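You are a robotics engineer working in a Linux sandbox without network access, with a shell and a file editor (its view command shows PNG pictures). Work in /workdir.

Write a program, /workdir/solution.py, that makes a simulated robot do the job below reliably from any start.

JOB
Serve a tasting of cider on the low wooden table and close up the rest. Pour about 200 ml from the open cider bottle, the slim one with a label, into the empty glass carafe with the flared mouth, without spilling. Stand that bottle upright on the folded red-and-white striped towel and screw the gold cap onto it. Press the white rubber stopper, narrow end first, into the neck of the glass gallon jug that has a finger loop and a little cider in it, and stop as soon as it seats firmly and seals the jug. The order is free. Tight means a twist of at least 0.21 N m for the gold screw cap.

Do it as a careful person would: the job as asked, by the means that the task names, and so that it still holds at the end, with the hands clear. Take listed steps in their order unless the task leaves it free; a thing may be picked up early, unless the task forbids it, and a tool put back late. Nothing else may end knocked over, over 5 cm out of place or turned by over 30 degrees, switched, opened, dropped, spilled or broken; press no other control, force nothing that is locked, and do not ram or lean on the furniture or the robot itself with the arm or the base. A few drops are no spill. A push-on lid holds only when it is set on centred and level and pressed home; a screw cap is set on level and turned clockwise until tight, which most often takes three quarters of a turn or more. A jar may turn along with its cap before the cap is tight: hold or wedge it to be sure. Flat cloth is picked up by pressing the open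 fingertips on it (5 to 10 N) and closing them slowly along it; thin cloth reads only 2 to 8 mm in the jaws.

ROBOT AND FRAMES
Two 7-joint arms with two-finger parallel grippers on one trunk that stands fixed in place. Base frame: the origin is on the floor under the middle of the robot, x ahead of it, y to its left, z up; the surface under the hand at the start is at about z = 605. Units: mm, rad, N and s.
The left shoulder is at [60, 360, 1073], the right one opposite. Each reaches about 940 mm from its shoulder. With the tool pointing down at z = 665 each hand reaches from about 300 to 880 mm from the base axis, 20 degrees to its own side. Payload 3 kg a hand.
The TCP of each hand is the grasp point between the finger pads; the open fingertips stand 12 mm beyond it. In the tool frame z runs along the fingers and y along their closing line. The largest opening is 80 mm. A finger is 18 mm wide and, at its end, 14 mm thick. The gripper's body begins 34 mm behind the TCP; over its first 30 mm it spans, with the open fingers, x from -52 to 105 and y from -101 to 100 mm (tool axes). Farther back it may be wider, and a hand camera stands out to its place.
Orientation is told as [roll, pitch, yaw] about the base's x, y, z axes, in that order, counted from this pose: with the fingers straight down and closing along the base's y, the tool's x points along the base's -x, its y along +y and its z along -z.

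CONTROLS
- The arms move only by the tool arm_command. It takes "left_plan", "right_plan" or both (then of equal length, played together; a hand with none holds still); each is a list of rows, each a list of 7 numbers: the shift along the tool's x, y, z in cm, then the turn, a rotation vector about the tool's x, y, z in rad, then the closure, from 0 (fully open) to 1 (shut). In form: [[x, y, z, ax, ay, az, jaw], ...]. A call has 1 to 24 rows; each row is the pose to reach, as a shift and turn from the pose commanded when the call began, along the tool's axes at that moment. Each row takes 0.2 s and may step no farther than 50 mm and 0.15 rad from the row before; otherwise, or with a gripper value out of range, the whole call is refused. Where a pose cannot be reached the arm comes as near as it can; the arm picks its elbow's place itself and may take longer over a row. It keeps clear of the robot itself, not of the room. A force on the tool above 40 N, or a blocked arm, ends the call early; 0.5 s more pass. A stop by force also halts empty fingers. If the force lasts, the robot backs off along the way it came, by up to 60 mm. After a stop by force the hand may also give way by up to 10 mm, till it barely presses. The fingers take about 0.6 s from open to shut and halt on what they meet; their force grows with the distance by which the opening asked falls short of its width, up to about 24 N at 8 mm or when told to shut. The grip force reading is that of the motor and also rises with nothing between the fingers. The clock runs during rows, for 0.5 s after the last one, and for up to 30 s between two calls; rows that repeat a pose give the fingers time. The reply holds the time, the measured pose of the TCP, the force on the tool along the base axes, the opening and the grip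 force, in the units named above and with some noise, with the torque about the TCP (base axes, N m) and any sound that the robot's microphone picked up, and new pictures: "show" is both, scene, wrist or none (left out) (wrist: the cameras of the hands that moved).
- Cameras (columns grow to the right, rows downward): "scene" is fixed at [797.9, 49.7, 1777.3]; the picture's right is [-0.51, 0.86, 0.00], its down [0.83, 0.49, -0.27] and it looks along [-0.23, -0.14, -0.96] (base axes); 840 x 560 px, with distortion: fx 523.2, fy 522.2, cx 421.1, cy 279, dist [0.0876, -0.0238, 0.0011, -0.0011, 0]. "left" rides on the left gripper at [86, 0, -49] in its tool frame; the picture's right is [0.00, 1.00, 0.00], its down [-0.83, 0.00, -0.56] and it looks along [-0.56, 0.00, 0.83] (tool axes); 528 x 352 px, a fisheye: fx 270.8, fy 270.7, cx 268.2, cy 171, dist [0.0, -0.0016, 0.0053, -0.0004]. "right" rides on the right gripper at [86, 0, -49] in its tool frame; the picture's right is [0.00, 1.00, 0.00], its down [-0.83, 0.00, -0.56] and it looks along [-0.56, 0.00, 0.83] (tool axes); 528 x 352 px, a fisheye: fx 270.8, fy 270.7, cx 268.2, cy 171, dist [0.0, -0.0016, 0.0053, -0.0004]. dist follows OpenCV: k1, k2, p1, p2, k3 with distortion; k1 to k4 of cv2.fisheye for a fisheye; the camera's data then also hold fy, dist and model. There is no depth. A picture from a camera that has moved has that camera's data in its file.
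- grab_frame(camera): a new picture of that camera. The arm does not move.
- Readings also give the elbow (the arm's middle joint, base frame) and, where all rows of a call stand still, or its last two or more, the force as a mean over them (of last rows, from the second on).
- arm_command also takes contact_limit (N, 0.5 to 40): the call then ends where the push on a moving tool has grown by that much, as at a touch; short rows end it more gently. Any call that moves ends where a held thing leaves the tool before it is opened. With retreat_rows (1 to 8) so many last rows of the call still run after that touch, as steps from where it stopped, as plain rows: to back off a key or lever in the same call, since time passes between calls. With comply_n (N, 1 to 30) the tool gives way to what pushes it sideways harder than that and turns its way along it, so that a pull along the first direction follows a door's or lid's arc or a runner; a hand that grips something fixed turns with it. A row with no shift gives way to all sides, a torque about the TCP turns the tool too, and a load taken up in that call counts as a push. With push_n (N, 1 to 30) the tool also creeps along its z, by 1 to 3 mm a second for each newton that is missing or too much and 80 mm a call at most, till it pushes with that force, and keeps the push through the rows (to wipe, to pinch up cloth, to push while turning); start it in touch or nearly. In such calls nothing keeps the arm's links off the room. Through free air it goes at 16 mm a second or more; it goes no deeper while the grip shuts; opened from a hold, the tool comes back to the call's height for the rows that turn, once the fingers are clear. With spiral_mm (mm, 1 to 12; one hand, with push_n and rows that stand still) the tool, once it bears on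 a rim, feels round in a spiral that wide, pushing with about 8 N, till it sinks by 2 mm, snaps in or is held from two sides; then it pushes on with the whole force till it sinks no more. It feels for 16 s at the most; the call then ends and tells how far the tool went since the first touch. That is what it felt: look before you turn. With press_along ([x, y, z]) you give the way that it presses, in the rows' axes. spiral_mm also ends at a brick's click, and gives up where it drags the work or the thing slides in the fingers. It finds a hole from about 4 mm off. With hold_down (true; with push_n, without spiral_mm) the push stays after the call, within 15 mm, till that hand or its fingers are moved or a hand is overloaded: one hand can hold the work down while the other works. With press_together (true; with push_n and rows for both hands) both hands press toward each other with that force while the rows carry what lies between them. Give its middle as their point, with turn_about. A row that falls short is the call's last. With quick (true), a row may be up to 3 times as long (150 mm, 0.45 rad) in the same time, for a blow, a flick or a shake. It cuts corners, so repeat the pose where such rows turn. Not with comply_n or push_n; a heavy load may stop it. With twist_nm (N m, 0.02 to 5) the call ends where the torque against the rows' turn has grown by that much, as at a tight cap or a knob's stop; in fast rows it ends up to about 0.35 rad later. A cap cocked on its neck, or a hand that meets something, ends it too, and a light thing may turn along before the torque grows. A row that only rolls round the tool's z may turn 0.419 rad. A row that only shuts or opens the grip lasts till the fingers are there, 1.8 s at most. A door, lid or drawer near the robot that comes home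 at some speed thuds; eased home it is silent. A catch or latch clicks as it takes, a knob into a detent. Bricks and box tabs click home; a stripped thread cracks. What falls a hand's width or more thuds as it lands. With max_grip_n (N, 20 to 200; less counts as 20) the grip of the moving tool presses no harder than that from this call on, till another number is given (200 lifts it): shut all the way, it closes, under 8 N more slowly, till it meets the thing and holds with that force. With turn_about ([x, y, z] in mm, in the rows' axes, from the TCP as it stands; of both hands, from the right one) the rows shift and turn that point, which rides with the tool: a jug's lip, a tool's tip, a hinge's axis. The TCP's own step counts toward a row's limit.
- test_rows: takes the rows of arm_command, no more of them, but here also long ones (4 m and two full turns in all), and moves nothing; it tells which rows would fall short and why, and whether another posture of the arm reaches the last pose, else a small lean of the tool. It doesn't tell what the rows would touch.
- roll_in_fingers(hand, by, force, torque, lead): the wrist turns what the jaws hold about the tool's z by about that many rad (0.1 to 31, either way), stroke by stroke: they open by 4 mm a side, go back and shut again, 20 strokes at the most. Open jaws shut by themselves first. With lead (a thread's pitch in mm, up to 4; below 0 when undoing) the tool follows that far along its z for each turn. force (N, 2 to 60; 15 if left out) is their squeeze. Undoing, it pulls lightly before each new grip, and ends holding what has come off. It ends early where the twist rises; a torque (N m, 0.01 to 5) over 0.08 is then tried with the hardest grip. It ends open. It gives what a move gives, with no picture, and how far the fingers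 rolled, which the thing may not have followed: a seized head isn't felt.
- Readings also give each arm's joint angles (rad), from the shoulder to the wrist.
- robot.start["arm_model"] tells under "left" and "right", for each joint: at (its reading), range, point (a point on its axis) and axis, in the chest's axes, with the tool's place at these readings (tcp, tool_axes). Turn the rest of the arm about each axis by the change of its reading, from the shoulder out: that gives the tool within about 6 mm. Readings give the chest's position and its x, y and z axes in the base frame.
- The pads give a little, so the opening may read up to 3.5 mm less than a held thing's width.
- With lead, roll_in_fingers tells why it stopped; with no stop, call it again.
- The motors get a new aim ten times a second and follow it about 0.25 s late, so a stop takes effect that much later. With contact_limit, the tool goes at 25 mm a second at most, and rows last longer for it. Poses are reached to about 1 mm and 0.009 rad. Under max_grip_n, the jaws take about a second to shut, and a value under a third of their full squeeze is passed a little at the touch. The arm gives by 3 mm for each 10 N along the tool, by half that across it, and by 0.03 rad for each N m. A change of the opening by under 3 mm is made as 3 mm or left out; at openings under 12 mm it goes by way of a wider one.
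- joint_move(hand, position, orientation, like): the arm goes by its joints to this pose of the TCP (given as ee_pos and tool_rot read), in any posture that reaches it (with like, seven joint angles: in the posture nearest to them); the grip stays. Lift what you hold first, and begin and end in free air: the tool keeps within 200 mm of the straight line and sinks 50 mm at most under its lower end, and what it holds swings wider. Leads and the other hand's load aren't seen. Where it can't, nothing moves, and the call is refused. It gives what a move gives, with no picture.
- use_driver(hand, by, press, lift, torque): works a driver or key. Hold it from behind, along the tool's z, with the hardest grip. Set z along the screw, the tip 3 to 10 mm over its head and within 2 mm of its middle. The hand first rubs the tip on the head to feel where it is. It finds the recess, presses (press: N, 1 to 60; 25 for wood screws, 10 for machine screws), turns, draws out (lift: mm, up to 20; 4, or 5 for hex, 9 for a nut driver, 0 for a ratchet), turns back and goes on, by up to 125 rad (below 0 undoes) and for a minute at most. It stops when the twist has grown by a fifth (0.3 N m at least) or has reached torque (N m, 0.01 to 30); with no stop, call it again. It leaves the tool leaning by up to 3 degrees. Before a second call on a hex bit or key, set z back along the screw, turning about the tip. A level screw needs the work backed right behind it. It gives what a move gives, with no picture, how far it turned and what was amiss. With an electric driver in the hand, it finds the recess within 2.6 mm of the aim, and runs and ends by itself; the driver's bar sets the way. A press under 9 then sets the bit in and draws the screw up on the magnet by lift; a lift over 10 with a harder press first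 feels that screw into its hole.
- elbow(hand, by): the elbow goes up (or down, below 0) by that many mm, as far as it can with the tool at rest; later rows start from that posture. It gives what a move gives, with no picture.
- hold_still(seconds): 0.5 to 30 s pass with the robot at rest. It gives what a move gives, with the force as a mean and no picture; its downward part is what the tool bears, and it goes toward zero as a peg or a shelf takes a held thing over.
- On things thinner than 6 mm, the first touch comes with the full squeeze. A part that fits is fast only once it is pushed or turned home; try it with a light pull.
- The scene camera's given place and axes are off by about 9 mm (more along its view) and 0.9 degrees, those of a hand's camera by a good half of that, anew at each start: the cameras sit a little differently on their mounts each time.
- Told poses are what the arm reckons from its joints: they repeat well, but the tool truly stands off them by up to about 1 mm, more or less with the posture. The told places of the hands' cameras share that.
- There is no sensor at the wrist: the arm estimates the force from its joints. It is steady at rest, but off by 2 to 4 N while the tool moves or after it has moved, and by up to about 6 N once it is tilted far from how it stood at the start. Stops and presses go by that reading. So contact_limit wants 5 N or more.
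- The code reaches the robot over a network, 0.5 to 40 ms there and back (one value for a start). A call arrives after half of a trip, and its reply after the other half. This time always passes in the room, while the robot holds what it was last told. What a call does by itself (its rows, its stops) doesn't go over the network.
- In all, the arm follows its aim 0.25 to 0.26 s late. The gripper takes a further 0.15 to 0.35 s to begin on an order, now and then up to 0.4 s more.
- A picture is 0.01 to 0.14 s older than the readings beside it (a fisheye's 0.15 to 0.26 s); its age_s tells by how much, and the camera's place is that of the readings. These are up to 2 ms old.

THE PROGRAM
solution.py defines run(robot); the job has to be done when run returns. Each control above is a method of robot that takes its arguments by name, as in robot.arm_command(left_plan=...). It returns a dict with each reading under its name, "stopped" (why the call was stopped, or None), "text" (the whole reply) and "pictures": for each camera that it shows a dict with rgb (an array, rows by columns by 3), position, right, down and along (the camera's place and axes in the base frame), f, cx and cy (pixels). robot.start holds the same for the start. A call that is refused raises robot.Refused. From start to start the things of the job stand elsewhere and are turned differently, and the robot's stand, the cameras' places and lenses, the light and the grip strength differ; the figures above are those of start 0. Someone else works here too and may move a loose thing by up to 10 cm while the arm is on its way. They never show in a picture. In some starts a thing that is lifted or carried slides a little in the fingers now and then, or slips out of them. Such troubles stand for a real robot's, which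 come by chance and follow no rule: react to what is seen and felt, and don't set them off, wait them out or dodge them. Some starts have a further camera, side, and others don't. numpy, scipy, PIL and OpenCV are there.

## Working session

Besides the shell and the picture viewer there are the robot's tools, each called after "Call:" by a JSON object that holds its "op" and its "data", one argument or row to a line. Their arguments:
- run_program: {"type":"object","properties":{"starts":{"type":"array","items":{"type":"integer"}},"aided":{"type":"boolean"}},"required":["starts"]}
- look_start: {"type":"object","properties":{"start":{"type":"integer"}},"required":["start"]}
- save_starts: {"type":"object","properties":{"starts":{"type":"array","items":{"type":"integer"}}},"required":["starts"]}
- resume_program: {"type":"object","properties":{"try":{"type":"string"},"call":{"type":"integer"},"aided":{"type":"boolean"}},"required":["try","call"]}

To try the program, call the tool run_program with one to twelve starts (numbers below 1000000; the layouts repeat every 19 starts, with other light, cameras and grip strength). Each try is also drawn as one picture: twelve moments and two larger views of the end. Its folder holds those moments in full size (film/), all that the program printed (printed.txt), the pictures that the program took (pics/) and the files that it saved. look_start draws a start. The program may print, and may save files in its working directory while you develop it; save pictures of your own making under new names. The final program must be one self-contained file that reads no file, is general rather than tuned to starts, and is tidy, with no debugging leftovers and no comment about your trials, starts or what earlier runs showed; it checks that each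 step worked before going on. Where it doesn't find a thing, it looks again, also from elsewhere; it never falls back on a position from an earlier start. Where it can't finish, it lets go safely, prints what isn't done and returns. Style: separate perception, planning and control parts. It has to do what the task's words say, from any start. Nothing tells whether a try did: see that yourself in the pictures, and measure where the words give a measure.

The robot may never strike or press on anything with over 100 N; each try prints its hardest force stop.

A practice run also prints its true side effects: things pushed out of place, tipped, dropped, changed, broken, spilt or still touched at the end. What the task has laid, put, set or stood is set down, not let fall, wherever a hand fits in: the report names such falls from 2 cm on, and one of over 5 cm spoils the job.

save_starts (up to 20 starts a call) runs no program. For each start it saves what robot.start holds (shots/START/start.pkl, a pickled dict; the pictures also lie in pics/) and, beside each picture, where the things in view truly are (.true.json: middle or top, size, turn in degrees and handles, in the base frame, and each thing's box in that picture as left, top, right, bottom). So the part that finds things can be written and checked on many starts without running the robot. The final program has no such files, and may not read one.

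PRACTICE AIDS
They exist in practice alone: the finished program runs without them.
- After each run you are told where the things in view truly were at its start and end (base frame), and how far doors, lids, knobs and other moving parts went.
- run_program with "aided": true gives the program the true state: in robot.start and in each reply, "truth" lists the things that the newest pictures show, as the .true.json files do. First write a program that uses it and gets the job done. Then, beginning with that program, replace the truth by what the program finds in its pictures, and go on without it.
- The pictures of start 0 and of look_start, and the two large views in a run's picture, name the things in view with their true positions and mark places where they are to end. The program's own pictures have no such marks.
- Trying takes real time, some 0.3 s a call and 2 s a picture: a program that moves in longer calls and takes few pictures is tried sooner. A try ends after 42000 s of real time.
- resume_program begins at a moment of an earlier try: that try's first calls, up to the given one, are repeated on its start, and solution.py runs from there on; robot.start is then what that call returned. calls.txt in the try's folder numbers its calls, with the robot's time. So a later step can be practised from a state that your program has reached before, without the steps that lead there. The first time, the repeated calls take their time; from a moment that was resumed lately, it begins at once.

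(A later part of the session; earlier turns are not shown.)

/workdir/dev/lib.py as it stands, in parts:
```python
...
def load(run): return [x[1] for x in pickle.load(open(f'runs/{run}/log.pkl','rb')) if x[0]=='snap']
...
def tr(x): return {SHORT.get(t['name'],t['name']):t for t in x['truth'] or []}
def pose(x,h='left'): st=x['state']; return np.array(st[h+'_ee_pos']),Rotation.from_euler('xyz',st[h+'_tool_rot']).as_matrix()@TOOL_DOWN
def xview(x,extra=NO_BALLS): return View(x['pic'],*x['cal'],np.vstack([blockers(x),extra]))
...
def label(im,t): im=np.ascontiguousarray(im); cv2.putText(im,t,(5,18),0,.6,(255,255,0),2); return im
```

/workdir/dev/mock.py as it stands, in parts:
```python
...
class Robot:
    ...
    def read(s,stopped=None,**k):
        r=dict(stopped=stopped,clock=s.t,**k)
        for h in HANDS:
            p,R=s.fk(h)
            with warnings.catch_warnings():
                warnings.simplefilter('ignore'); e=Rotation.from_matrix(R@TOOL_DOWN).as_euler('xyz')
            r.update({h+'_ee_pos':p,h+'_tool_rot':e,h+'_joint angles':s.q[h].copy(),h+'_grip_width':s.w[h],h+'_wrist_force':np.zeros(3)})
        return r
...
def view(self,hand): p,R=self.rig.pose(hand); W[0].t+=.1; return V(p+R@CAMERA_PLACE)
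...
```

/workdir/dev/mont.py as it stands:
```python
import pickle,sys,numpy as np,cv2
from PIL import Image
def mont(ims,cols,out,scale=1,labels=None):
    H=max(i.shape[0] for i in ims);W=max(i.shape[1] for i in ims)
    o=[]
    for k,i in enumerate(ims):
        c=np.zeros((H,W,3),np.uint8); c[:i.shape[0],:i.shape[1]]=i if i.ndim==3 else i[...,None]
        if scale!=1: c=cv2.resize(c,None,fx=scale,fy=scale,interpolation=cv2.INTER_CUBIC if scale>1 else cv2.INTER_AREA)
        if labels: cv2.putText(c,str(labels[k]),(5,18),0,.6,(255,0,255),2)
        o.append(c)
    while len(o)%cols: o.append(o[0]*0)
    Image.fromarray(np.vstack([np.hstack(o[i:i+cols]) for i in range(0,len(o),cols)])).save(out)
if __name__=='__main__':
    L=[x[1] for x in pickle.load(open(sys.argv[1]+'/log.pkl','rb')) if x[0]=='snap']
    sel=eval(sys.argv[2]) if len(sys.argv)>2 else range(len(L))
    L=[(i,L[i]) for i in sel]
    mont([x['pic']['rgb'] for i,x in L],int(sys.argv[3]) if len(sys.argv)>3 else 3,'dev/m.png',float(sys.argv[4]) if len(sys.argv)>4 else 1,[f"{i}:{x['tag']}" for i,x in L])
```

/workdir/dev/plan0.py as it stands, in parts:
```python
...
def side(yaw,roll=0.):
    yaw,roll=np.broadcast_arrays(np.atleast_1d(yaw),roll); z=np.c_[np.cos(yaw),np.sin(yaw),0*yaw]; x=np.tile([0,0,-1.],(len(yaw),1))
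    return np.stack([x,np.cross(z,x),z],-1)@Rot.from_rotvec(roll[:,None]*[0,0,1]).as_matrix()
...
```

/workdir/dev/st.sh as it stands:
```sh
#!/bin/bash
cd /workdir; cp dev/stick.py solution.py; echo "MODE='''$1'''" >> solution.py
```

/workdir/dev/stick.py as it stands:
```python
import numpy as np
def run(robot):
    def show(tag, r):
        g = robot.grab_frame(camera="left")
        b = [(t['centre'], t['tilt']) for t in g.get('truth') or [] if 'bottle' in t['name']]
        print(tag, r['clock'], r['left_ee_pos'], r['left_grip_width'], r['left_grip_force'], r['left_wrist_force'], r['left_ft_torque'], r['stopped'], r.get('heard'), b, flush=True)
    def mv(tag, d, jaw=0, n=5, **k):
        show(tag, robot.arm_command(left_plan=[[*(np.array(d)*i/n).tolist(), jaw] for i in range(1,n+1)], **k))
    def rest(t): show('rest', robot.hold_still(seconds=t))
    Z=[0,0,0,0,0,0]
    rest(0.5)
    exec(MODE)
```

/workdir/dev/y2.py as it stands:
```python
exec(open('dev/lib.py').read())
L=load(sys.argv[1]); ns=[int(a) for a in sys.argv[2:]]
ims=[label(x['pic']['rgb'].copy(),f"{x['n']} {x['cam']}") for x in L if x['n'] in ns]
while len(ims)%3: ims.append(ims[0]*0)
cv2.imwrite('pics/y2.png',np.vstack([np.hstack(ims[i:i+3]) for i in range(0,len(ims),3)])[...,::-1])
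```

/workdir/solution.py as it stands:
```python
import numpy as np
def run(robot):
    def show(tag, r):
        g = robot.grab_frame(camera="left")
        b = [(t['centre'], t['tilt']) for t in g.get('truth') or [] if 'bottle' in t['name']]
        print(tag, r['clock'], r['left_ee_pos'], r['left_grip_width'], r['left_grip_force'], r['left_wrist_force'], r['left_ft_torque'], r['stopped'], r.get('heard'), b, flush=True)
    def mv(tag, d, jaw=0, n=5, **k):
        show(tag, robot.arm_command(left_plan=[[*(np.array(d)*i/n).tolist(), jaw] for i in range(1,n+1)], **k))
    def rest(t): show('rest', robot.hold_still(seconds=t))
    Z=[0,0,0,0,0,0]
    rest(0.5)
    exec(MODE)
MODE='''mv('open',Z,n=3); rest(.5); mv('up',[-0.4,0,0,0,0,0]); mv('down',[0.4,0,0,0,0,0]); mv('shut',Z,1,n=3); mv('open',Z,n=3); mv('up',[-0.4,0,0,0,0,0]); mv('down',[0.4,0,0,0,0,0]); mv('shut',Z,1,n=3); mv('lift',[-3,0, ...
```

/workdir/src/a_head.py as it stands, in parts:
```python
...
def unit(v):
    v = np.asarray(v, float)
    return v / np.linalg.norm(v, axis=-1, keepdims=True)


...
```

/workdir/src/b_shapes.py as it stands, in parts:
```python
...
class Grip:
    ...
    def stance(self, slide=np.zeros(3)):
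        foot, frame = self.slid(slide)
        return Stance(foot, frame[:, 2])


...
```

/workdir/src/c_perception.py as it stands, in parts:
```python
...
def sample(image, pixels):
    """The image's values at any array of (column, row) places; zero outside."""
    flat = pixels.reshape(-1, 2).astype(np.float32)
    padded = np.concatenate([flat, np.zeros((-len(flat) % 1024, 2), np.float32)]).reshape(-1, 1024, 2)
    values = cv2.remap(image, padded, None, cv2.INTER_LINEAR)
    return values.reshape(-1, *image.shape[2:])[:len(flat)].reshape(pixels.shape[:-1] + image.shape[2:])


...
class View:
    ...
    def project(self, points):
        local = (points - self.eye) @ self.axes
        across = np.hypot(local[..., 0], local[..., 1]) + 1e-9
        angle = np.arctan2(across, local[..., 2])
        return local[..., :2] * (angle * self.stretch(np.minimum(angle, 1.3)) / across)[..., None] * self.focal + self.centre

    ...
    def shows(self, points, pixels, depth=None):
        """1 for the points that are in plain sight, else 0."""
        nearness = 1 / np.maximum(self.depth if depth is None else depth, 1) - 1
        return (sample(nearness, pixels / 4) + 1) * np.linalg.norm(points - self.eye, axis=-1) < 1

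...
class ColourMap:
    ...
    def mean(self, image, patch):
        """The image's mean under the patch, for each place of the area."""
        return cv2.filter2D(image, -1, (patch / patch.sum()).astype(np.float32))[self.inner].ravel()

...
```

Call:
{"op": "resume_program", "data": {
  "try": "019_start106",
  "call": 196,
  "aided": true
}}

```text
start 106: the program ran to its end; ended at 337 s after 30 calls; force stops 0; side effects: none; picture: runs/022_start106/film.png
truly, at the start (base frame, mm): dry cider bottle middle [436.0, 132.0, 745.0], turned -92.0 degrees; carafe middle [557.0, -63.0, 730.0], turned 8.0 degrees; folded tea towel middle [715.0, 235.0, 613.0], turned 143.0 degrees; gallon jug with bung middle [503.0, -257.0, 757.0], turned -177.0 degrees
truly, at the end (base frame, mm): dry cider bottle middle [514.0, 132.0, 745.0], turned -34.0 degrees; carafe middle [557.0, -63.0, 730.0], turned 8.0 degrees; folded tea towel middle [715.0, 235.0, 613.0], turned 143.0 degrees; gallon jug with bung middle [503.0, -257.0, 757.0], turned -177.0 degrees; gold screw cap middle [514.0, 132.0, 880.0], turned 107.0 degrees; rubber bung middle [503.0, -257.0, 914.0], turned 80.0 degrees
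rest 311.4 [512.3, 135.3, 736.0] 72.1 30.1 [-2.8, 3.2, 0.4] [-0.04, -0.33, 0.03] None None [([514.0, 132.0, 745.0], 0)]
open 312.9 [512.2, 135.4, 735.9] 80.0 0.0 [-2.5, 2.9, -1.0] [-0.23, -0.48, 0.04] None None [([514.0, 132.0, 745.0], 0)]
rest 314.0 [512.3, 135.4, 736.0] 80.0 0.2 [-2.3, 3.0, -1.1] [-0.24, -0.49, 0.02] None None [([514.0, 132.0, 745.0], 0)]
up 315.6 [512.6, 135.5, 739.8] 80.0 0.1 [-2.0, 2.8, -2.7] [-0.26, -0.64, 0.02] None None [([514.0, 132.0, 745.0], 0)]
down 317.2 [512.4, 135.5, 735.9] 80.0 0.1 [-1.7, 2.5, -0.7] [-0.14, -0.54, 0.1] None None [([514.0, 132.0, 745.0], 0)]
shut 318.8 [512.2, 135.4, 736.0] 72.1 30.1 [-4.0, 4.0, 0.3] [-0.08, -0.56, 0.1] None None [([514.0, 132.0, 745.0], 0)]
open 320.1 [512.2, 135.4, 736.0] 80.0 0.0 [-2.0, 2.5, -0.5] [-0.08, -0.57, 0.09] None None [([514.0, 132.0, 745.0], 0)]
up 321.7 [512.5, 135.2, 739.9] 80.0 0.0 [-2.3, 3.3, -2.0] [-0.32, -0.64, 0.03] None None [([514.0, 132.0, 745.0], 0)]
down 323.3 [512.3, 135.3, 736.2] 80.0 0.1 [-2.3, 3.1, -0.2] [-0.15, -0.56, 0.11] None None [([514.0, 132.0, 745.0], 0)]
shut 325.4 [512.2, 135.2, 736.4] 72.1 30.3 [-4.5, 4.6, 0.5] [-0.14, -0.6, 0.11] None None [([514.0, 132.0, 745.0], 0)]
lift 326.9 [512.2, 135.2, 766.3] 72.1 30.7 [-2.9, 2.6, -11.2] [-0.19, -0.68, 0.1] None None [([514.0, 132.0, 775.0], 0)]
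rest 330.5 [512.1, 135.1, 766.0] 72.1 30.0 [-2.9, 2.6, -11.2] [-0.18, -0.69, 0.1] None None [([514.0, 132.0, 775.0], 0)]
lower 334.1 [513.2, 135.1, 736.3] 72.1 29.4 [-3.0, 3.1, -7.0] [-0.05, -0.45, 0.11] None None [([515.0, 132.0, 745.0], 0)]
open 335.6 [512.2, 135.0, 736.2] 80.0 0.1 [-2.6, 2.9, 0.6] [-0.04, -0.5, 0.12] None None [([514.0, 132.0, 745.0], 0)]
back 337.2 [507.6, 143.7, 736.0] 80.0 0.1 [-2.1, 3.0, -0.3] [-0.05, -0.73, 0.06] None None [([514.0, 132.0, 745.0], 0)]
```

```bash
cd /workdir && dev/st.sh "mv('open',Z,n=3); mv('shut',Z,1,n=3); mv('open',Z,n=3); rest(.5); mv('backdown',[0.4,0,-0.5,0,0,0]); mv('backdown',[0.4,0,-0.5,0,0,0]); mv('backdown',[0.4,0,-0.5,0,0,0]); mv('back',[0,0,-1,0,0,0])"; sed -n '/stand_for_capping  cpu/,$p' runs/019_start104/printed.txt | cut -c1-250 | tail -22
```

```text
[ 271.2 #191] arm_command set_on_mouth<cap_bottle STOP stopped in row 5 (right hand): it sank and bears again, or is held from two sides; the com HEARD None [557.5  87.8 734.9] [560.1  84.8 889.7] {}
[ 271.2 #192] closure_slide ('cap', array([-2.75,  3.5 , -3.34])) cpu 0.1
[ 271.2 #192] set_on_mouth  cpu 1.1
[ 275.4 #197] centre_on_cap  cpu 0.0
[ 304.5 #198] roll_in_fingers screw_tight<cap_bottle STOP the twist at the wrist rose to the torque asked for HEARD None [557.4  87.8 734.8] [559.3  84.7 887.2] {'fingers rolled': 4.73, 'strokes': 4}
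[ 306.2 #199] screw_tight  cpu 0.0
[ 306.2 #199] cap_bottle  cpu 2.6
[ 306.2 #200] TRUE cap [559.  86. 883.] -> [559.  86. 880.] tilt 0 [872.0, 888.0] tcp [557.  88. 735.] [559.  85. 887.] view<check_hold<regroup
[ 306.2 #200] take_bottle  cpu 0.0
[ 313.4 #205] plan_standing (7, array([26.01]), array([0.48])) cpu 0.0
[ 318.4 #208] TRUE cap [559.  86. 880.] -> [774. 189. 948.] tilt 0 [940.0, 956.0] tcp [772. 192. 802.] [ 557. -346. 1124.] view<check_hold<carry_bottle<stand_on_towel
[ 322.9 #211] arm_command glide<lower_bottle<stand_on_towel STOP stopped in row 14 (left hand): the force on the tool changed by as much as was asked; the  HEARD None [772.9 192.7 775.3] [ 557.4 -345.5 1123.6] {}
[ 322.9 #212] TRUE hold bottle [-5.7  0.1  2.9] tilt 1 z [641.0, 922.0]
[ 322.9 #212] TRUE cap [774. 189. 948.] -> [775. 189. 916.] tilt 1 [908.0, 925.0] tcp [773. 193. 775.] [ 557. -346. 1124.] view<check_hold<lower_bottle<stand_on_towel
[ 322.9 #212] lower_bottle  cpu 0.0
[ 334.2 #220] TRUE bottle [774. 190. 781.] -> [773. 192. 758.] tilt 0 [618.0, 898.0] tcp [ 557.  345. 1124.] [ 557. -346. 1124.] view<review<stand_on_towel
[ 334.2 #220] TRUE cap [775. 189. 916.] -> [773. 192. 893.] tilt 0 [885.0, 901.0] tcp [ 557.  345. 1124.] [ 557. -346. 1124.] view<review<stand_on_towel
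[ 334.2 #221] confirm ('bottle', array([771.5, 190.5]), np.float64(0.95)) cpu 0.0
[ 334.2 #221] confirm ('towel', array([770., 188.]), np.float32(0.71)) cpu 0.0
[ 334.2 #221] stand_on_towel  cpu 0.7
[ 334.2 #221] empty_hands  cpu 0.0
[ 334.2 #221] END
```

Call:
{"op": "resume_program", "data": {
  "try": "019_start106",
  "call": 204,
  "aided": true
}}

```text
start 106: the program ran to its end; ended at 336 s after 18 calls; force stops 0; side effects: none; picture: runs/023_start106/film.png
truly, at the start (base frame, mm): dry cider bottle middle [436.0, 132.0, 745.0], turned -92.0 degrees; carafe middle [557.0, -63.0, 730.0], turned 8.0 degrees; folded tea towel middle [715.0, 235.0, 613.0], turned 143.0 degrees; gallon jug with bung middle [503.0, -257.0, 757.0], turned -177.0 degrees
truly, at the end (base frame, mm): dry cider bottle middle [712.0, 233.0, 758.0], turned -64.0 degrees; carafe middle [557.0, -63.0, 730.0], turned 8.0 degrees; folded tea towel middle [715.0, 235.0, 612.0], turned 143.0 degrees; gallon jug with bung middle [503.0, -257.0, 757.0], turned -177.0 degrees; gold screw cap middle [712.0, 233.0, 893.0], turned 77.0 degrees; rubber bung middle [503.0, -257.0, 914.0], turned 80.0 degrees; receiving carboy middle [917.0, -119.0, 819.0], turned -63.0 degrees
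rest 323.6 [714.2, 236.2, 754.1] 72.1 30.1 [-2.3, 2.5, -6.2] [-0.21, -0.53, 0.25] None None [([714.0, 233.0, 762.0], 0)]
open 325.1 [714.8, 236.3, 753.9] 79.6 0.2 [0.5, 2.9, -2.6] [-0.24, -0.59, 0.29] None None [([711.0, 233.0, 762.0], 0)]
shut 326.7 [713.0, 236.4, 753.8] 72.2 29.8 [-3.9, 3.1, -1.5] [-0.31, -0.59, 0.24] None None [([713.0, 233.0, 762.0], 0)]
open 328.1 [713.6, 236.3, 754.1] 80.0 0.1 [-1.2, 4.3, -0.9] [-0.3, -0.58, 0.2] None None [([712.0, 233.0, 761.0], 0)]
rest 329.2 [713.6, 236.3, 754.1] 80.0 0.2 [-1.4, 4.2, -1.1] [-0.3, -0.59, 0.19] None None [([712.0, 233.0, 761.0], 0)]
backdown 330.8 [713.5, 241.0, 750.0] 80.0 0.0 [-1.2, 1.7, -0.7] [-0.29, -0.62, 0.17] None None [([712.0, 233.0, 758.0], 0)]
backdown 332.3 [714.0, 246.0, 745.6] 80.0 0.1 [-0.7, 2.5, -0.5] [-0.18, -0.62, 0.16] None None [([712.0, 233.0, 758.0], 0)]
backdown 333.9 [713.6, 251.5, 741.7] 80.0 0.1 [-1.9, 2.2, -0.7] [-0.29, -0.56, 0.26] None None [([712.0, 233.0, 758.0], 0)]
back 335.5 [714.1, 261.1, 741.6] 80.0 0.0 [-1.7, 2.0, -0.7] [-0.16, -0.66, 0.13] None None [([712.0, 233.0, 758.0], 0)]
```

```bash
cd /workdir && sed -n '91,$p' runs/019_start115/printed.txt | cut -c1-230 | grep -v "plan_\|closure_slide\|bottle_slide"; grep -h "^\[.*TRUE [a-z]* \[" runs/01[89]*/printed.txt | grep -v "TRUE cap\|TRUE hold" | grep -v "stand_on_towel" | cut -c1-200 | head -40
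```

```text
[ 289.3 #187] joint_move swing<enter<put_closure_down<empty_hands STOP stopped (right hand): the held thing left the tool; the commanded pose is now the measured HEARD thud [ 556.   344.7 1124.3] [ 659.9 -211.5 1019.5] {}
[ 289.3 #187] !! empty_hands the right arm met something on its way
Starting afresh: the right arm met something on its way.
[ 291.0 #188] arm_command grip<let_go<check_hold<check_hold<regroup STOP  HEARD thud [ 556.   344.7 1124.3] [ 659.9 -211.7 1019.5] {}
Starting afresh: the stopper slipped out of the fingers.
[ 315.7 #208] TRUE stopper [ 588. -294.  721.] -> [ 822. -161.  622.] tilt 0 [605.0, 638.0] tcp [ 556.  345. 1124.] [ 782. -168.  978.] view<settled_view<locate<regroup
[ 320.9 #213] locate ('stopper', array([ 825., -160.])) cpu 1.1
[ 320.9 #213] empty_hands  cpu 0.0
[ 334.6 #223] confirm ('bottle', array([569.  , -50.75]), np.float64(0.9)) cpu 0.0
[ 338.5 #227] confirm ('bottle', array([568. , -54.5]), np.float64(0.94)) cpu 0.0
[ 341.8 #231] confirm ('bottle', array([568.75, -50.  ]), np.float64(0.97)) cpu 0.0
[ 348.5 #234] take_hold ('bottle', True, 72.4, 34.7, array([568.9, -45.6, 734.2])) cpu 0.0
[ 348.5 #235] TRUE hold bottle [-10.8   0.1   3.4] tilt 0 z [605.0, 885.0]
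[ 348.5 #235] take_bottle  cpu 2.4
[ 359.2 #240] seems_moved stopper cpu 0.0
[ 359.2 #240] !! serve the stopper did not stay in place
Starting afresh: the stopper did not stay in place.
[ 365.8 #246] locate ('stopper', array([ 822.5, -152.5])) cpu 0.3
[ 365.8 #246] take_bottle  cpu 0.0
[ 381.2 #254] confirm ('carafe', array([734.25, -54.75]), np.float64(0.65)) cpu 0.0
[ 386.3 #260] confirm ('carafe', array([734.  , -55.25]), np.float64(0.86)) cpu 0.0
[ 391.7 #264] TRUE hold bottle [-5.7  0.5  3.3] tilt 55 z [692.0, 939.0]
[ 391.7 #264] confirm ('carafe', array([734.25, -55.  ]), np.float64(0.78)) cpu 0.0
[ 394.4 #268] confirm ('carafe', array([734.5, -54.5]), np.float64(0.78)) cpu 0.0
[ 394.4 #269] cider_in_carafe (0.0, np.float64(64.1)) cpu 0.0
[ 411.6 #278] cider_in_carafe (0.0, np.float64(64.0)) cpu 0.0
The carafe holds about 200 ml.
[ 415.4 #280] serve  cpu 5.0
[ 415.4 #281] take_bottle  cpu 0.0
[ 431.2 #290] arm_command glide<lower_bottle<stand_for_capping<cap_bottle STOP stopped in row 6 (left hand): the force on the tool changed by as much as was asked; the c HEARD None [558.7 133.9 739.1] [ 557.4 -345.5 1123.7] {}
[ 431.2 #291] lower_bottle  cpu 0.0
[ 434.7 #294] take_hold ('bottle', True, 72.0, 33.2, array([558.2, 133.9, 735.4])) cpu 0.0
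[ 434.7 #295] TRUE hold bottle [-9.6  0.1  3.5] tilt 0 z [605.0, 885.0]
[ 434.7 #295] stand_for_capping  cpu 1.0
[ 442.9 #302] seems_moved stopper cpu 0.0
[ 442.9 #302] !! take_closure the stopper did not stay in place
[ 442.9 #302] !! cap_bottle the stopper did not stay in place
Starting afresh: the stopper did not stay in place.
[ 449.7 #308] locate ('stopper', array([ 825. , -152.5])) cpu 0.2
[ 449.7 #308] take_bottle  cpu 0.0
[ 449.7 #308] stand_for_capping  cpu 0.4
[ 459.4 #316] confirm ('cap', array([452.,  32.]), np.float32(1.0)) cpu 0.0
[ 463.2 #319] confirm ('cap', array([452.5,  32. ]), np.float32(1.02)) cpu 0.0
[ 469.5 #324] take_hold ('cap', True, 31.7, 33.9, array([451.3,  30. , 619.9])) cpu 0.0
[ 471.2 #325] take_closure  cpu 0.5
[ 471.2 #326] TRUE hold cap [ 0.  -0.4  6.5] tilt 0 z [655.0, 671.0]
[ 482.9 #335] crossed_bearings (array([558.79, 130.34]), np.float64(1.77)) cpu 0.0
[ 488.2 #339] arm_command glide<set_on_mouth<cap_bottle STOP stopped in row 4 (right hand): the force on the tool changed by as much as was asked; the  HEARD None [557.3 133.7 735.4] [558.6 130.6 890. ] {}
[ 488.2 #340] set_on_mouth  cpu 1.1
[ 516.9 #341] roll_in_fingers screw_tight<cap_bottle STOP the twist at the wrist rose to the torque asked for HEARD None [557.4 133.4 735.3] [558.2 130.6 887.5] {'fingers rolled': 4.712, 'strokes': 4}
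[ 518.4 #342] screw_tight  cpu 0.0
[ 518.4 #342] cap_bottle  cpu 2.0
[ 518.4 #343] TRUE cap [559. 131. 883.] -> [559. 131. 880.] tilt 0 [872.0, 888.0] tcp [557. 134. 735.] [559. 131. 888.] view<check_hold<regroup
[ 518.4 #343] take_bottle  cpu 0.0
[ 525.1 #348] arm_command glide<go<lift<carry_bottle<stand_on_towel STOP stopped in row 6 (left hand): the force on the tool passed its limit at 40 N (the readings HEARD None [558.7 134.  781.1] [ 556.9 -345.2 1124. ] {}
[ 525.1 #348] !! stand_on_towel the left hand met something on its way
Starting afresh: the left hand met something on its way.
[ 525.1 #349] TRUE hold bottle [36.1 -0.4  2.9] tilt 0 z [605.0, 885.0]
[ 525.1 #349] take_bottle  cpu 0.0
[ 529.3 #353] TRUE towel [737. 258. 613.] -> [786. 290. 613.] tilt 0 [605.0, 622.0] tcp [732. 257. 802.] [ 557. -345. 1124.] view<check_hold<carry_bottle<stand_on_towel
[ 529.3 #353] TRUE cap [559. 131. 880.] -> [733. 254. 901.] tilt 1 [893.0, 909.0] tcp [732. 257. 802.] [ 557. -345. 1124.] view<check_hold<carry_bottle<stand_on_towel
[ 532.5 #356] arm_command glide<lower_bottle<stand_on_towel STOP stopped in row 7 (left hand): the force on the tool changed by as much as was asked; the c HEARD None [732.8 257.9 794.8] [ 557.  -345.1 1124. ] {}
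[ 532.5 #357] TRUE cap [733. 254. 901.] -> [734. 253. 894.] tilt 1 [886.0, 903.0] tcp [733. 258. 795.] [ 557. -345. 1124.] view<check_hold<lower_bottle<stand_on_towel
[ 532.5 #357] lower_bottle  cpu 0.0
[ 543.8 #364] TRUE bottle [733. 255. 759.] -> [732. 258. 758.] tilt 0 [618.0, 898.0] tcp [ 557.  346. 1123.] [ 557. -345. 1124.] view<review<stand_on_towel
[ 543.8 #364] TRUE cap [734. 253. 894.] -> [732. 258. 893.] tilt 0 [885.0, 901.0] tcp [ 557.  346. 1123.] [ 557. -345. 1124.] view<review<stand_on_towel
[ 543.8 #365] seems_moved towel cpu 0.1
[ 543.8 #365] !! stand_on_towel the towel did not stay in place
Starting afresh: the towel did not stay in place.
[ 557.9 #376] locate ('towel', array([782., 292.])) cpu 0.5
[ 571.6 #387] confirm ('bottle', array([729.5 , 257.25]), np.float64(0.7)) cpu 0.0
[ 575.4 #391] confirm ('bottle', array([730., 257.]), np.float64(0.81)) cpu 0.0
[ 578.6 #395] confirm ('bottle', array([731.75, 257.75]), np.float64(0.72)) cpu 0.0
[ 584.9 #398] take_hold ('bottle', True, 72.4, 34.0, array([730.9, 262. , 751.6])) cpu 0.0
[ 584.9 #399] TRUE hold bottle [-6.4 -0.5  4. ] tilt 0 z [618.0, 898.0]
[ 584.9 #399] take_bottle  cpu 2.3
[ 590.2 #404] TRUE cap [732. 258. 893.] -> [783. 293. 944.] tilt 1 [935.0, 952.0] tcp [779. 295. 802.] [ 558. -344. 1124.] view<check_hold<carry_bottle<stand_on_towel
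[ 597.5 #408] arm_command glide<lower_bottle<stand_on_towel STOP stopped in row 8 (left hand): the force on the tool changed by as much as was asked; the c HEARD None [778.3 295.5 753.2] [ 557.6 -344.  1123.5] {}
[ 597.5 #409] TRUE cap [783. 293. 944.] -> [781. 292. 896.] tilt 1 [888.0, 904.0] tcp [778. 296. 753.] [ 558. -344. 1124.] view<check_hold<lower_bottle<stand_on_towel
[ 597.5 #409] lower_bottle  cpu 0.0
[ 609.8 #417] TRUE bottle [781. 293. 760.] -> [779. 295. 758.] tilt 0 [618.0, 898.0] tcp [ 557.  346. 1124.] [ 557. -344. 1124.] view<review<stand_on_towel
[ 609.8 #417] TRUE cap [781. 292. 896.] -> [779. 295. 893.] tilt 0 [885.0, 901.0] tcp [ 557.  346. 1124.] [ 557. -344. 1124.] view<review<stand_on_towel
[ 609.8 #418] confirm ('bottle', array([778.75, 293.5 ]), np.float64(1.01)) cpu 0.0
[ 609.8 #418] confirm ('towel', array([786., 284.]), np.float32(0.52)) cpu 0.0
[ 609.8 #418] stand_on_towel  cpu 3.4
[ 609.8 #418] empty_hands  cpu 0.0
[ 609.8 #418] END
[ 139.1 #93] TRUE stopper [ 399. -300.  917.] -> [ 399. -299.  914.] tilt 0 [897.0, 930.0] tcp [550. 203. 955.] [ 557. -345. 1124.] view<review<take_bottle<serve
[ 344.5 #220] TRUE bottle [ 555.  337. 1118.] -> [  8069. -16214. -59999.] tilt 90 [-60049.0, -59949.0] tcp [ 557.  345. 1124.] [ 452.  168. 1008.] view<settled_view<locate<regroup
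[ 133.3 #72] TRUE jug [ 497. -324.  757.] -> [ 495. -325.  759.] tilt 1 [604.0, 913.0] tcp [ 557.  346. 1124.] [ 500. -323.  943.] view<check_hold<check_hold<set_on_mouth<stopper_jug
[ 154.8 #93] TRUE jug [ 495. -325.  759.] -> [ 497. -324.  757.] tilt 0 [605.0, 910.0] tcp [ 557.  346. 1124.] [ 493. -327.  950.] view<check_hold<check_hold<regroup
[ 193.7 #116] TRUE jug [ 497. -324.  757.] -> [ 499. -328.  759.] tilt 2 [604.0, 915.0] tcp [ 557.  346. 1124.] [ 500. -335.  945.] view<check_hold<check_hold<set_on_mouth<stopper_jug
[ 195.1 #120] TRUE jug [ 499. -328.  759.] -> [ 497. -325.  757.] tilt 0 [605.0, 910.0] tcp [ 557.  346. 1124.] [ 500. -338.  999.] view<check_hold<check_hold<find_rim<set_on_mouth
[ 102.4 #58] TRUE stopper [ 430. -130.  622.] -> [ 409. -108.  624.] tilt 86 [595.0, 652.0] tcp [ 557.  345. 1124.] [ 581. -258.  946.] view<settled_view<locate<regroup
[ 160.5 #95] TRUE jug [ 441. -334.  757.] -> [ 438. -335.  759.] tilt 1 [604.0, 914.0] tcp [ 557.  345. 1124.] [ 435. -337.  936.] view<check_hold<check_hold<set_on_mouth<stopper_jug
[ 162.5 #99] TRUE jug [ 438. -335.  759.] -> [ 441. -335.  757.] tilt 0 [605.0, 910.0] tcp [ 557.  345. 1124.] [ 432. -337.  996.] view<check_hold<check_hold<find_rim<set_on_mouth
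[ 265.9 #173] TRUE jug [ 441. -335.  757.] -> [ 440. -337.  759.] tilt 1 [605.0, 913.0] tcp [ 557.  345. 1124.] [ 445. -328.  928.] view<check_hold<check_hold<set_on_mouth<stopper_jug
[ 277.4 #181] TRUE jug [ 440. -337.  759.] -> [ 441. -335.  757.] tilt 0 [605.0, 910.0] tcp [ 557.  345. 1124.] [ 605. -274. 1000.] view<check_hold<check_hold<put_closure_down<empty_hands
[ 280.5 #183] TRUE jug [ 441. -335.  757.] -> [ 247. -347.  721.] tilt 29 [539.0, 904.0] tcp [ 557.  346. 1122.] [ 570. -285.  724.] view<check_hold<check_hold<regroup
[ 315.7 #208] TRUE stopper [ 588. -294.  721.] -> [ 822. -161.  622.] tilt 0 [605.0, 638.0] tcp [ 556.  345. 1124.] [ 782. -168.  978.] view<settled_view<locate<regroup
```

```bash
cd /workdir && python3 dev/y2.py 019_start110 45 52 54 65 72 91 116 134 141
```

```text
(no output)
```

View /workdir/pics/y2.png

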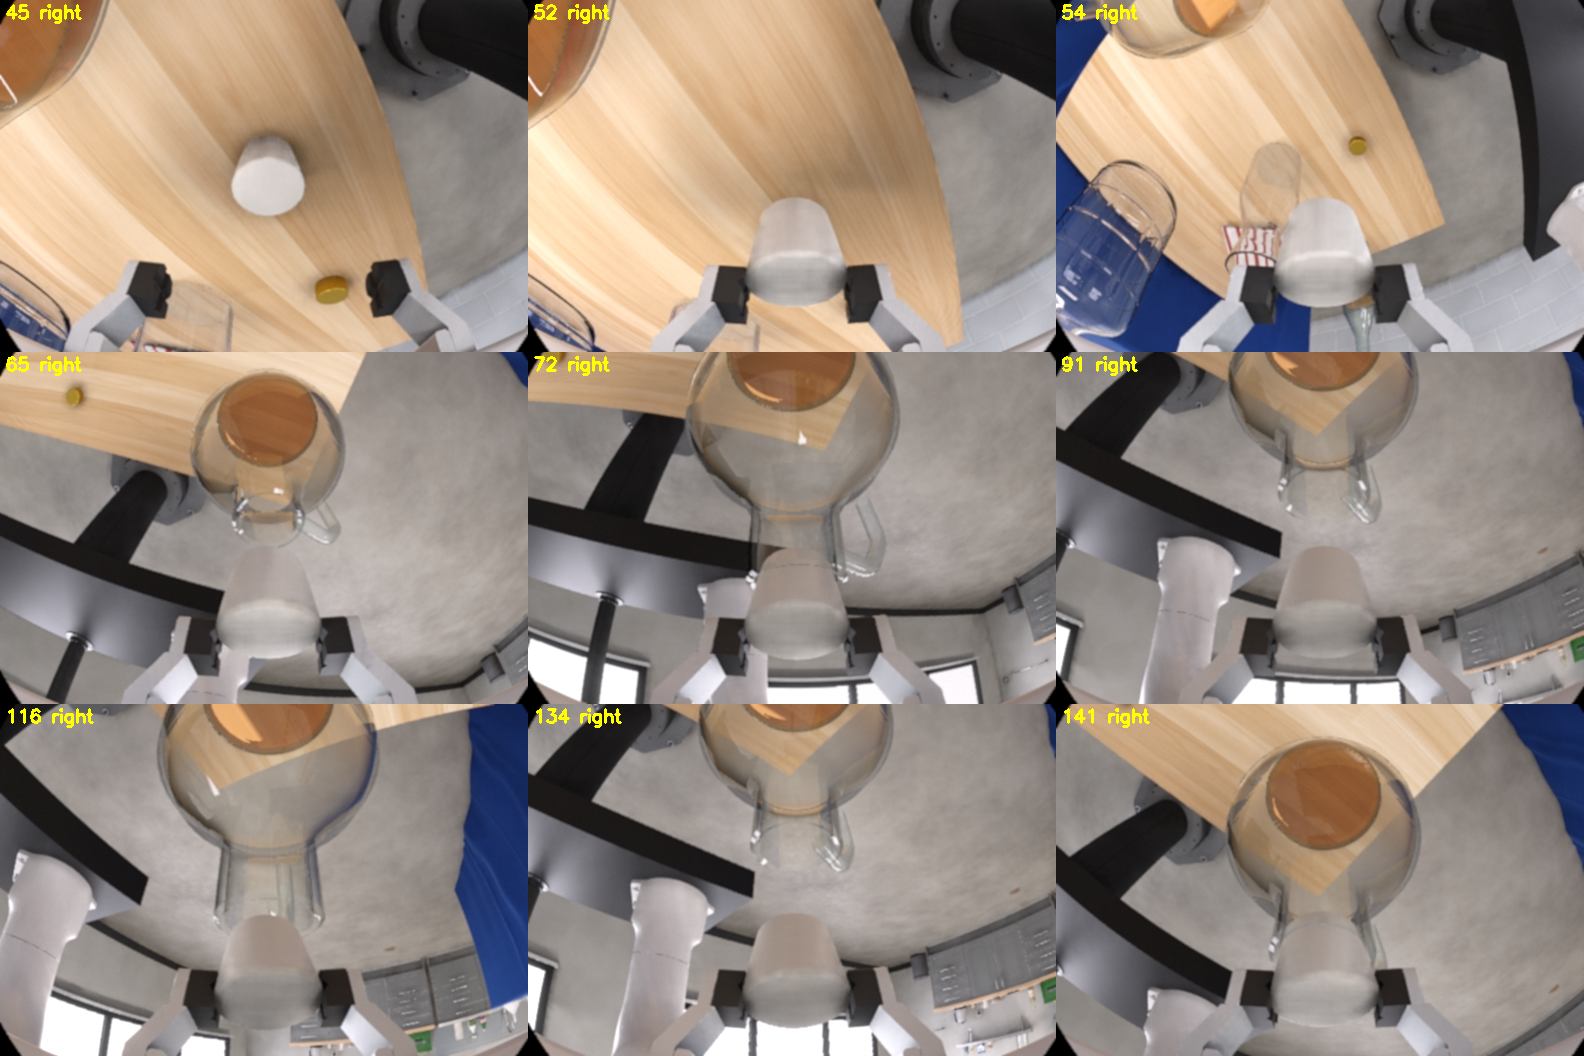

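```bash
cd /workdir && cat dev/x2.py; cat > dev/y3.py <<'E'
exec(open('dev/lib.py').read())
# collect right-camera side views of the held bottle with true slide
D=[]
for s in range(104,116):
    for x in load(f'019_start{s}'):
        if x['cam']=='right' and x['gripped'].get('left')=='bottle' and 'bottle' in tr(x):
            p,R=pose(x); rel=R.T@(np.array(tr(x)['bottle']['centre'])-p)
            x['true']=rel[0]+10; x['s']=s; x['tilt']=np.degrees(np.arccos(-R[2,0])); D.append(x)
pickle.dump(D,open('dev/side.pkl','wb'))
for x in D: print(x['s'],x['n'],x['tag'][:50],round(x['true'],1),round(x['tilt']),round(np.linalg.norm(x['pic']['position']-pose(x)[0])))
E
python3 dev/y3.py | awk '{print $3}' | sort | uniq -c
```

```text
from lib import *
ims=[]
for run in sys.argv[1:]:
  seen=set()
  for x in load(run):
    if x['cam']!='right' or x['gripped'].get('left')!='bottle' or 'bottle' not in tr(x): continue
    p,R=pose(x); key=(tuple((p//15)),tuple(pose(x,'right')[0]//15))
    if key in seen: continue
    seen.add(key)
    c=np.array(tr(x)['bottle']['centre']); ax=-R[:,0]; v=xview(x); foot=c-140*ax
    side=unit(np.cross(ax,v.eye-c)); hs=np.arange(310,-30,-.6); ss=np.arange(-55,55,.6)
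    P=foot+hs[:,None,None]*ax+ss[None,:,None]*side
    im=np.clip(sample(v.rgb,v.project(P)),0,255).astype(np.uint8)
    for h in (0,280): r=int((310-h)/.6); im[r,:15]=(255,0,255); im[r,-15:]=(255,0,255)
    ims.append(label(im,f"{run[-3:]} {x['n']} {np.degrees(np.arccos(ax@unit(v.eye-c))):.0f}"))
mont(ims[:33],11,'dev/m.png'); print(len(ims))
     24 view<check_hold<check_hold<find_rim<set_on_mouth
     24 view<check_hold<check_hold<set_on_mouth<cap_bottle
     12 view<measure<fill<serve
     49 view<review<check_aim<serve
     24 view<review<find_rim<set_on_mouth<cap_bottle
     12 view<review<stand_for_capping<cap_bottle
     27 view<review<stand_on_towel
     38 view<review<take_closure<cap_bottle
      2 view<settled_view<locate<regroup
```

```bash
cd /workdir && cat > dev/y4.py <<'E'
exec(open('dev/lib.py').read())
D=[x for x in pickle.load(open('dev/side.pkl','rb')) if sys.argv[1] in x['tag'] and eval(sys.argv[2])]
ims=[]
for x in D:
    p,R=pose(x); c=np.array(tr(x)['bottle']['centre']); ax=-R[:,0]; v=xview(x); foot=c-140*ax
    side=unit(np.cross(ax,v.eye-c)); hs=np.arange(310,-30,-.7); ss=np.arange(-50,50,.7)
    P=foot+hs[:,None,None]*ax+ss[None,:,None]*side
    im=np.clip(sample(v.rgb,v.project(P)),0,255).astype(np.uint8)
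    for h in (0,280): r=int((310-h)/.7); im[r,:15]=(255,0,255); im[r,-15:]=(255,0,255)
    ims.append(label(im,f"{x['s']} {x['tilt']:.0f} {np.degrees(np.arccos(ax@unit(v.eye-c))):.0f}"))
mont(ims[:36],12,'pics/y4.png'); print(len(ims))
E
python3 dev/y4.py check_aim "x['tilt']>50"
```

```text
24
```

View /workdir/pics/y4.png

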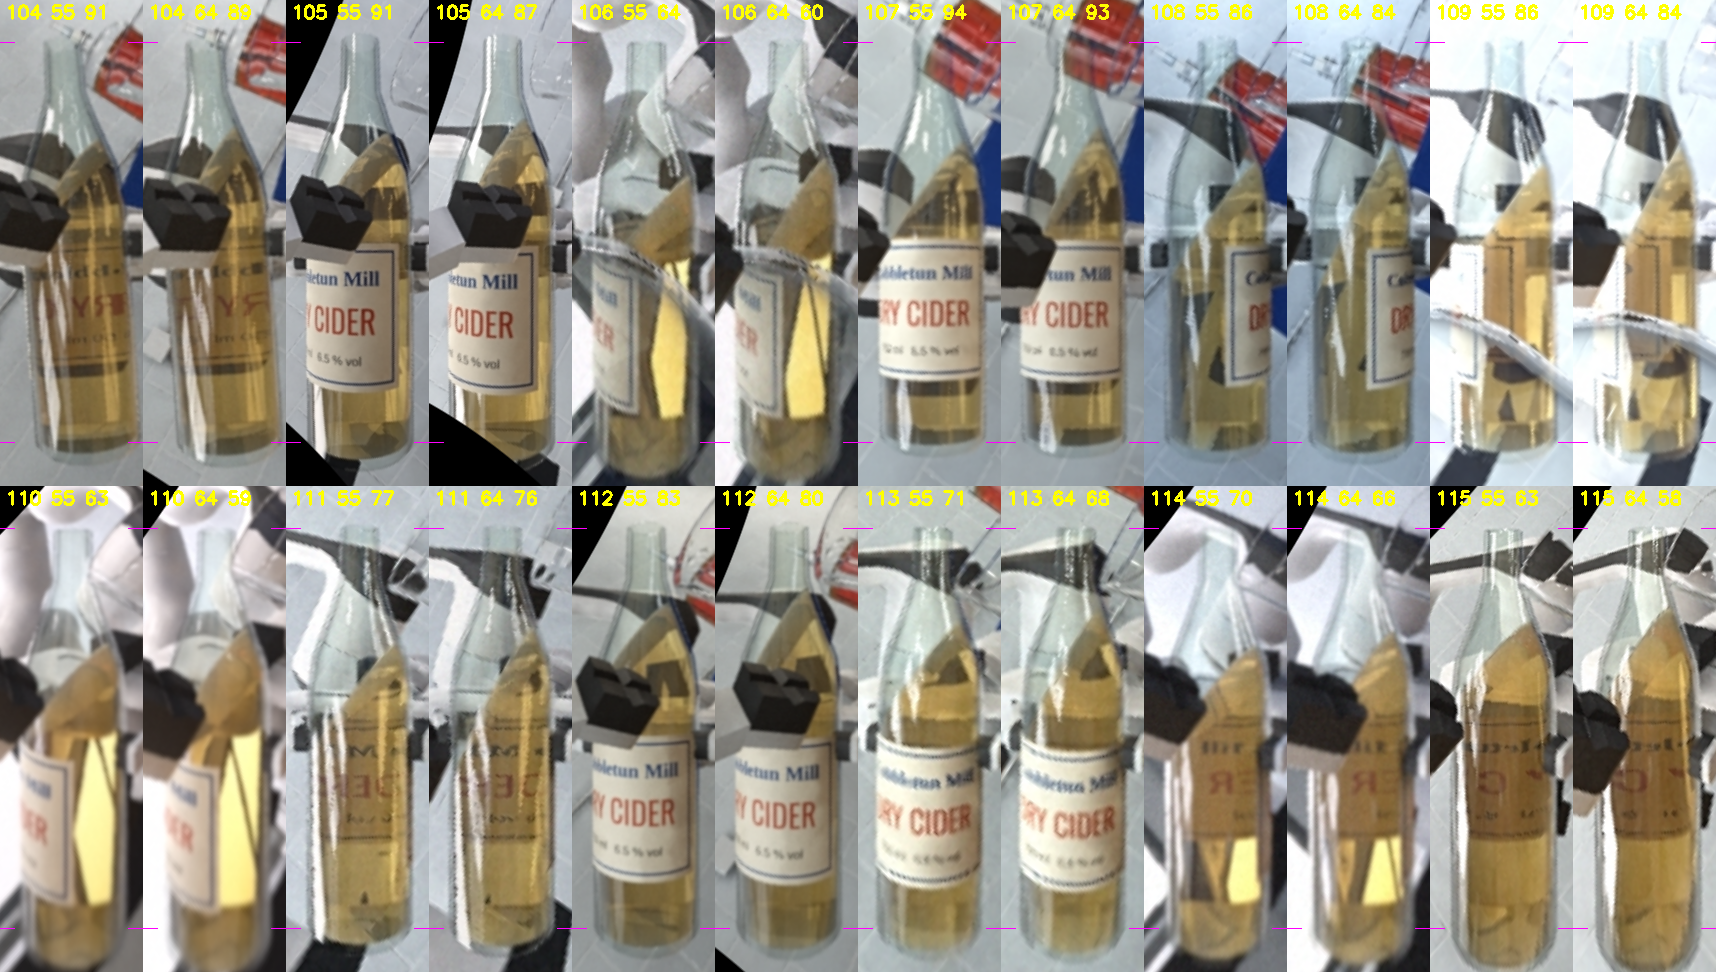

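```bash
cd /workdir && cat > dev/y5.py <<'E'
exec(open('dev/lib.py').read())
def prof(view,place,axes):
    hold=GRIPS['bottle'].stance(); foot,axis=place+axes@hold.foot,axes@hold.axis
    sight=view.eye-foot; side=unit(np.cross(axis,sight)); near=np.cross(side,axis)*np.sign(sight@axis)
    a=np.linspace(-.7,.7,15)[:,None]; H=np.arange(-70,40.)
    P=foot+H[:,None,None]*axis+30*(np.cos(a)*near+np.sin(a)*side)
    px=view.project(P); t=sample(view.tint,px); sh=view.shows(P,px)
    return H,t,sh
D=[x for x in pickle.load(open('dev/side.pkl','rb')) if sys.argv[1] in x['tag'] and eval(sys.argv[2])]
rows=[]
for x in D:
    v=xview(x); H,t,sh=prof(v,*pose(x))
    y=np.clip(t[...,1],-.25,.35)
    k=np.r_[-np.ones(8),0,np.ones(8)]/8
    rise=np.median([np.correlate(np.pad(c,8,'edge'),k,'valid') for c in y.T],0)
    i=rise.argmax(); r2=rise[np.abs(H-H[i])>9].max()
    print(x['s'],x['n'],round(x['tilt']),'true',round(x['true'],1),'est',-H[i],'err',round(-H[i]-x['true'],1),'rise',rise[i].round(2),'second',r2.round(2),'shown',sh[i].mean().round(1))
E
python3 dev/y5.py check_aim True; python3 dev/y5.py 'review<stand' True
```

```text
104 116 0 true 0.4 est 44.0 err 43.6 rise 0.24 second 0.15 shown 1.0
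104 122 0 true 9.2 est -11.0 err -20.2 rise 0.18 second 0.08 shown 1.0
104 126 55 true 9.3 est -0.0 err -9.3 rise 0.22 second 0.16 shown 1.0
104 130 64 true 9.0 est -10.0 err -19.0 rise 0.13 second 0.11 shown 1.0
105 121 0 true 0.2 est -14.0 err -14.2 rise 0.14 second 0.1 shown 1.0
105 127 0 true 0.6 est 40.0 err 39.4 rise 0.25 second 0.19 shown 1.0
105 131 55 true 0.2 est -8.0 err -8.2 rise 0.25 second 0.13 shown 1.0
105 135 64 true 0.4 est -10.0 err -10.4 rise 0.14 second 0.11 shown 0.3
106 112 0 true -0.3 est -14.0 err -13.7 rise 0.13 second 0.03 shown 1.0
106 118 0 true -0.9 est -13.0 err -12.1 rise 0.1 second 0.03 shown 1.0
106 122 55 true 0.1 est -6.0 err -6.1 rise 0.22 second 0.08 shown 1.0
106 126 64 true 0.5 est -5.0 err -5.5 rise 0.2 second 0.1 shown 1.0
107 122 0 true -0.6 est -17.0 err -16.4 rise 0.12 second 0.09 shown 1.0
107 128 0 true -0.8 est -20.0 err -19.2 rise 0.15 second 0.03 shown 1.0
107 132 55 true -1.0 est -14.0 err -13.0 rise 0.24 second 0.08 shown 1.0
107 136 64 true -1.4 est -15.0 err -13.6 rise 0.25 second 0.1 shown 1.0
108 122 0 true 0.4 est -24.0 err -24.4 rise 0.1 second 0.07 shown 1.0
108 128 0 true 0.6 est -15.0 err -15.6 rise 0.14 second 0.04 shown 1.0
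108 132 55 true 1.2 est -11.0 err -12.2 rise 0.24 second 0.09 shown 1.0
108 136 64 true 5.0 est -5.0 err -10.0 rise 0.23 second 0.11 shown 1.0
109 113 0 true 0.5 est -13.0 err -13.5 rise 0.08 second 0.01 shown 1.0
109 119 0 true 0.4 est -18.0 err -18.4 rise 0.2 second 0.04 shown 1.0
109 123 55 true 0.4 est -10.0 err -10.4 rise 0.14 second 0.11 shown 1.0
109 127 64 true 0.2 est -7.0 err -7.2 rise 0.16 second 0.13 shown 1.0
110 187 0 true 0.0 est -14.0 err -14.0 rise 0.17 second 0.04 shown 1.0
110 193 0 true 6.9 est -6.0 err -12.9 rise 0.16 second 0.03 shown 1.0
110 197 55 true 7.3 est 6.0 err -1.3 rise 0.17 second 0.11 shown 1.0
110 201 64 true 6.4 est 4.0 err -2.4 rise 0.19 second 0.12 shown 1.0
111 138 0 true 0.0 est -15.0 err -15.0 rise 0.08 second 0.01 shown 1.0
111 144 0 true -0.4 est 28.0 err 28.4 rise 0.24 second 0.2 shown 1.0
111 148 55 true 0.2 est -7.0 err -7.2 rise 0.25 second 0.06 shown 1.0
111 152 64 true -0.1 est -8.0 err -7.9 rise 0.27 second 0.06 shown 1.0
112 115 0 true 0.1 est -17.0 err -17.1 rise 0.11 second 0.08 shown 1.0
112 121 0 true -0.0 est -18.0 err -18.0 rise 0.18 second 0.03 shown 1.0
112 125 55 true -0.1 est -9.0 err -8.9 rise 0.26 second 0.08 shown 1.0
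112 129 64 true 0.3 est -10.0 err -10.3 rise 0.25 second 0.11 shown 1.0
113 117 0 true -0.1 est -20.0 err -19.9 rise 0.16 second 0.05 shown 1.0
113 123 0 true -0.8 est -15.0 err -14.2 rise 0.19 second 0.02 shown 1.0
113 127 55 true -0.3 est -10.0 err -9.7 rise 0.23 second 0.12 shown 1.0
113 131 64 true -0.9 est -10.0 err -9.1 rise 0.24 second 0.09 shown 1.0
114 120 0 true 0.3 est -17.0 err -17.3 rise 0.11 second 0.06 shown 1.0
114 126 0 true 1.1 est 12.0 err 10.9 rise 0.33 second 0.16 shown 1.0
114 130 55 true 1.7 est -3.0 err -4.7 rise 0.24 second 0.08 shown 1.0
114 134 64 true 1.1 est -7.0 err -8.1 rise 0.23 second 0.06 shown 1.0
115 240 0 true -0.8 est -14.0 err -13.2 rise 0.12 second 0.1 shown 1.0
115 254 0 true -0.8 est -15.0 err -14.2 rise 0.13 second 0.09 shown 1.0
115 260 0 true -0.3 est -16.0 err -15.7 rise 0.22 second 0.05 shown 1.0
115 264 55 true 4.3 est -1.0 err -5.3 rise 0.22 second 0.1 shown 1.0
115 268 64 true 4.0 est -2.0 err -6.0 rise 0.21 second 0.12 shown 1.0
104 149 0 true 9.7 est -22.0 err -31.7 rise 0.05 second 0.05 shown 1.0
104 205 0 true -0.2 est -23.0 err -22.8 rise 0.05 second 0.05 shown 1.0
104 210 0 true -0.9 est -9.0 err -8.1 rise 0.12 second 0.09 shown 1.0
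105 154 0 true -0.2 est 34.0 err 34.2 rise 0.22 second 0.06 shown 1.0
105 204 0 true 0.9 est -19.0 err -19.9 rise 0.02 second 0.02 shown 1.0
105 209 0 true 1.1 est -8.0 err -9.1 rise 0.15 second 0.1 shown 1.0
106 144 0 true -0.8 est -27.0 err -26.2 rise 0.0 second 0.0 shown 1.0
106 196 0 true 1.1 est -20.0 err -21.1 rise 0.05 second 0.03 shown 1.0
106 201 0 true 1.9 est -7.0 err -8.9 rise 0.1 second 0.09 shown 1.0
107 155 0 true -1.2 est -20.0 err -18.8 rise 0.05 second 0.04 shown 1.0
107 202 0 true -0.3 est -25.0 err -24.7 rise 0.05 second 0.04 shown 1.0
107 207 0 true -0.7 est -15.0 err -14.3 rise 0.06 second 0.03 shown 1.0
108 156 0 true 8.1 est -10.0 err -18.1 rise 0.07 second 0.04 shown 1.0
108 211 0 true -0.3 est -15.0 err -14.7 rise 0.07 second 0.06 shown 1.0
108 216 0 true -0.2 est -9.0 err -8.8 rise 0.12 second 0.11 shown 1.0
109 145 0 true 0.5 est -35.0 err -35.5 rise 0.0 second 0.0 shown 1.0
109 195 0 true 0.7 est -20.0 err -20.7 rise 0.04 second 0.02 shown 1.0
109 200 0 true 0.6 est -30.0 err -30.6 rise 0.07 second 0.07 shown 1.0
110 219 0 true 7.2 est -10.0 err -17.2 rise 0.05 second 0.03 shown 1.0
110 271 0 true 0.0 est -18.0 err -18.0 rise 0.04 second 0.02 shown 1.0
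110 276 0 true 0.1 est -9.0 err -9.1 rise 0.12 second 0.09 shown 1.0
111 170 0 true -0.2 est -18.0 err -17.8 rise 0.06 second 0.05 shown 1.0
111 223 0 true -0.3 est -20.0 err -19.7 rise 0.03 second 0.02 shown 1.0
111 228 0 true -0.4 est -8.0 err -7.6 rise 0.15 second 0.09 shown 1.0
112 149 0 true -0.3 est -13.0 err -12.7 rise 0.09 second 0.07 shown 1.0
112 200 0 true 1.1 est -18.0 err -19.1 rise 0.03 second 0.01 shown 1.0
112 205 0 true 1.0 est -13.0 err -14.0 rise 0.12 second 0.09 shown 1.0
113 150 0 true -0.7 est -23.0 err -22.3 rise 0.08 second 0.06 shown 1.0
113 197 1 true 0.1 est -25.0 err -25.1 rise 0.06 second 0.04 shown 1.0
113 202 0 true -0.2 est -9.0 err -8.8 rise 0.11 second 0.08 shown 1.0
114 151 0 true 0.7 est -16.0 err -16.7 rise 0.04 second 0.03 shown 1.0
114 199 0 true 1.6 est -24.0 err -25.6 rise 0.05 second 0.05 shown 1.0
114 204 0 true 1.2 est -3.0 err -4.2 rise 0.13 second 0.1 shown 1.0
115 286 0 true 3.7 est -4.0 err -7.7 rise 0.06 second 0.05 shown 1.0
115 347 1 true 0.3 est -34.0 err -34.3 rise 0.05 second 0.05 shown 1.0
115 351 1 true 45.9 est 9.0 err -36.9 rise 0.06 second 0.06 shown 1.0
115 355 0 true 45.7 est 40.0 err -5.7 rise 0.1 second 0.07 shown 1.0
115 401 0 true 3.7 est -5.0 err -8.7 rise 0.07 second 0.05 shown 1.0
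115 406 1 true 4.0 est -2.0 err -6.0 rise 0.15 second 0.08 shown 1.0
```

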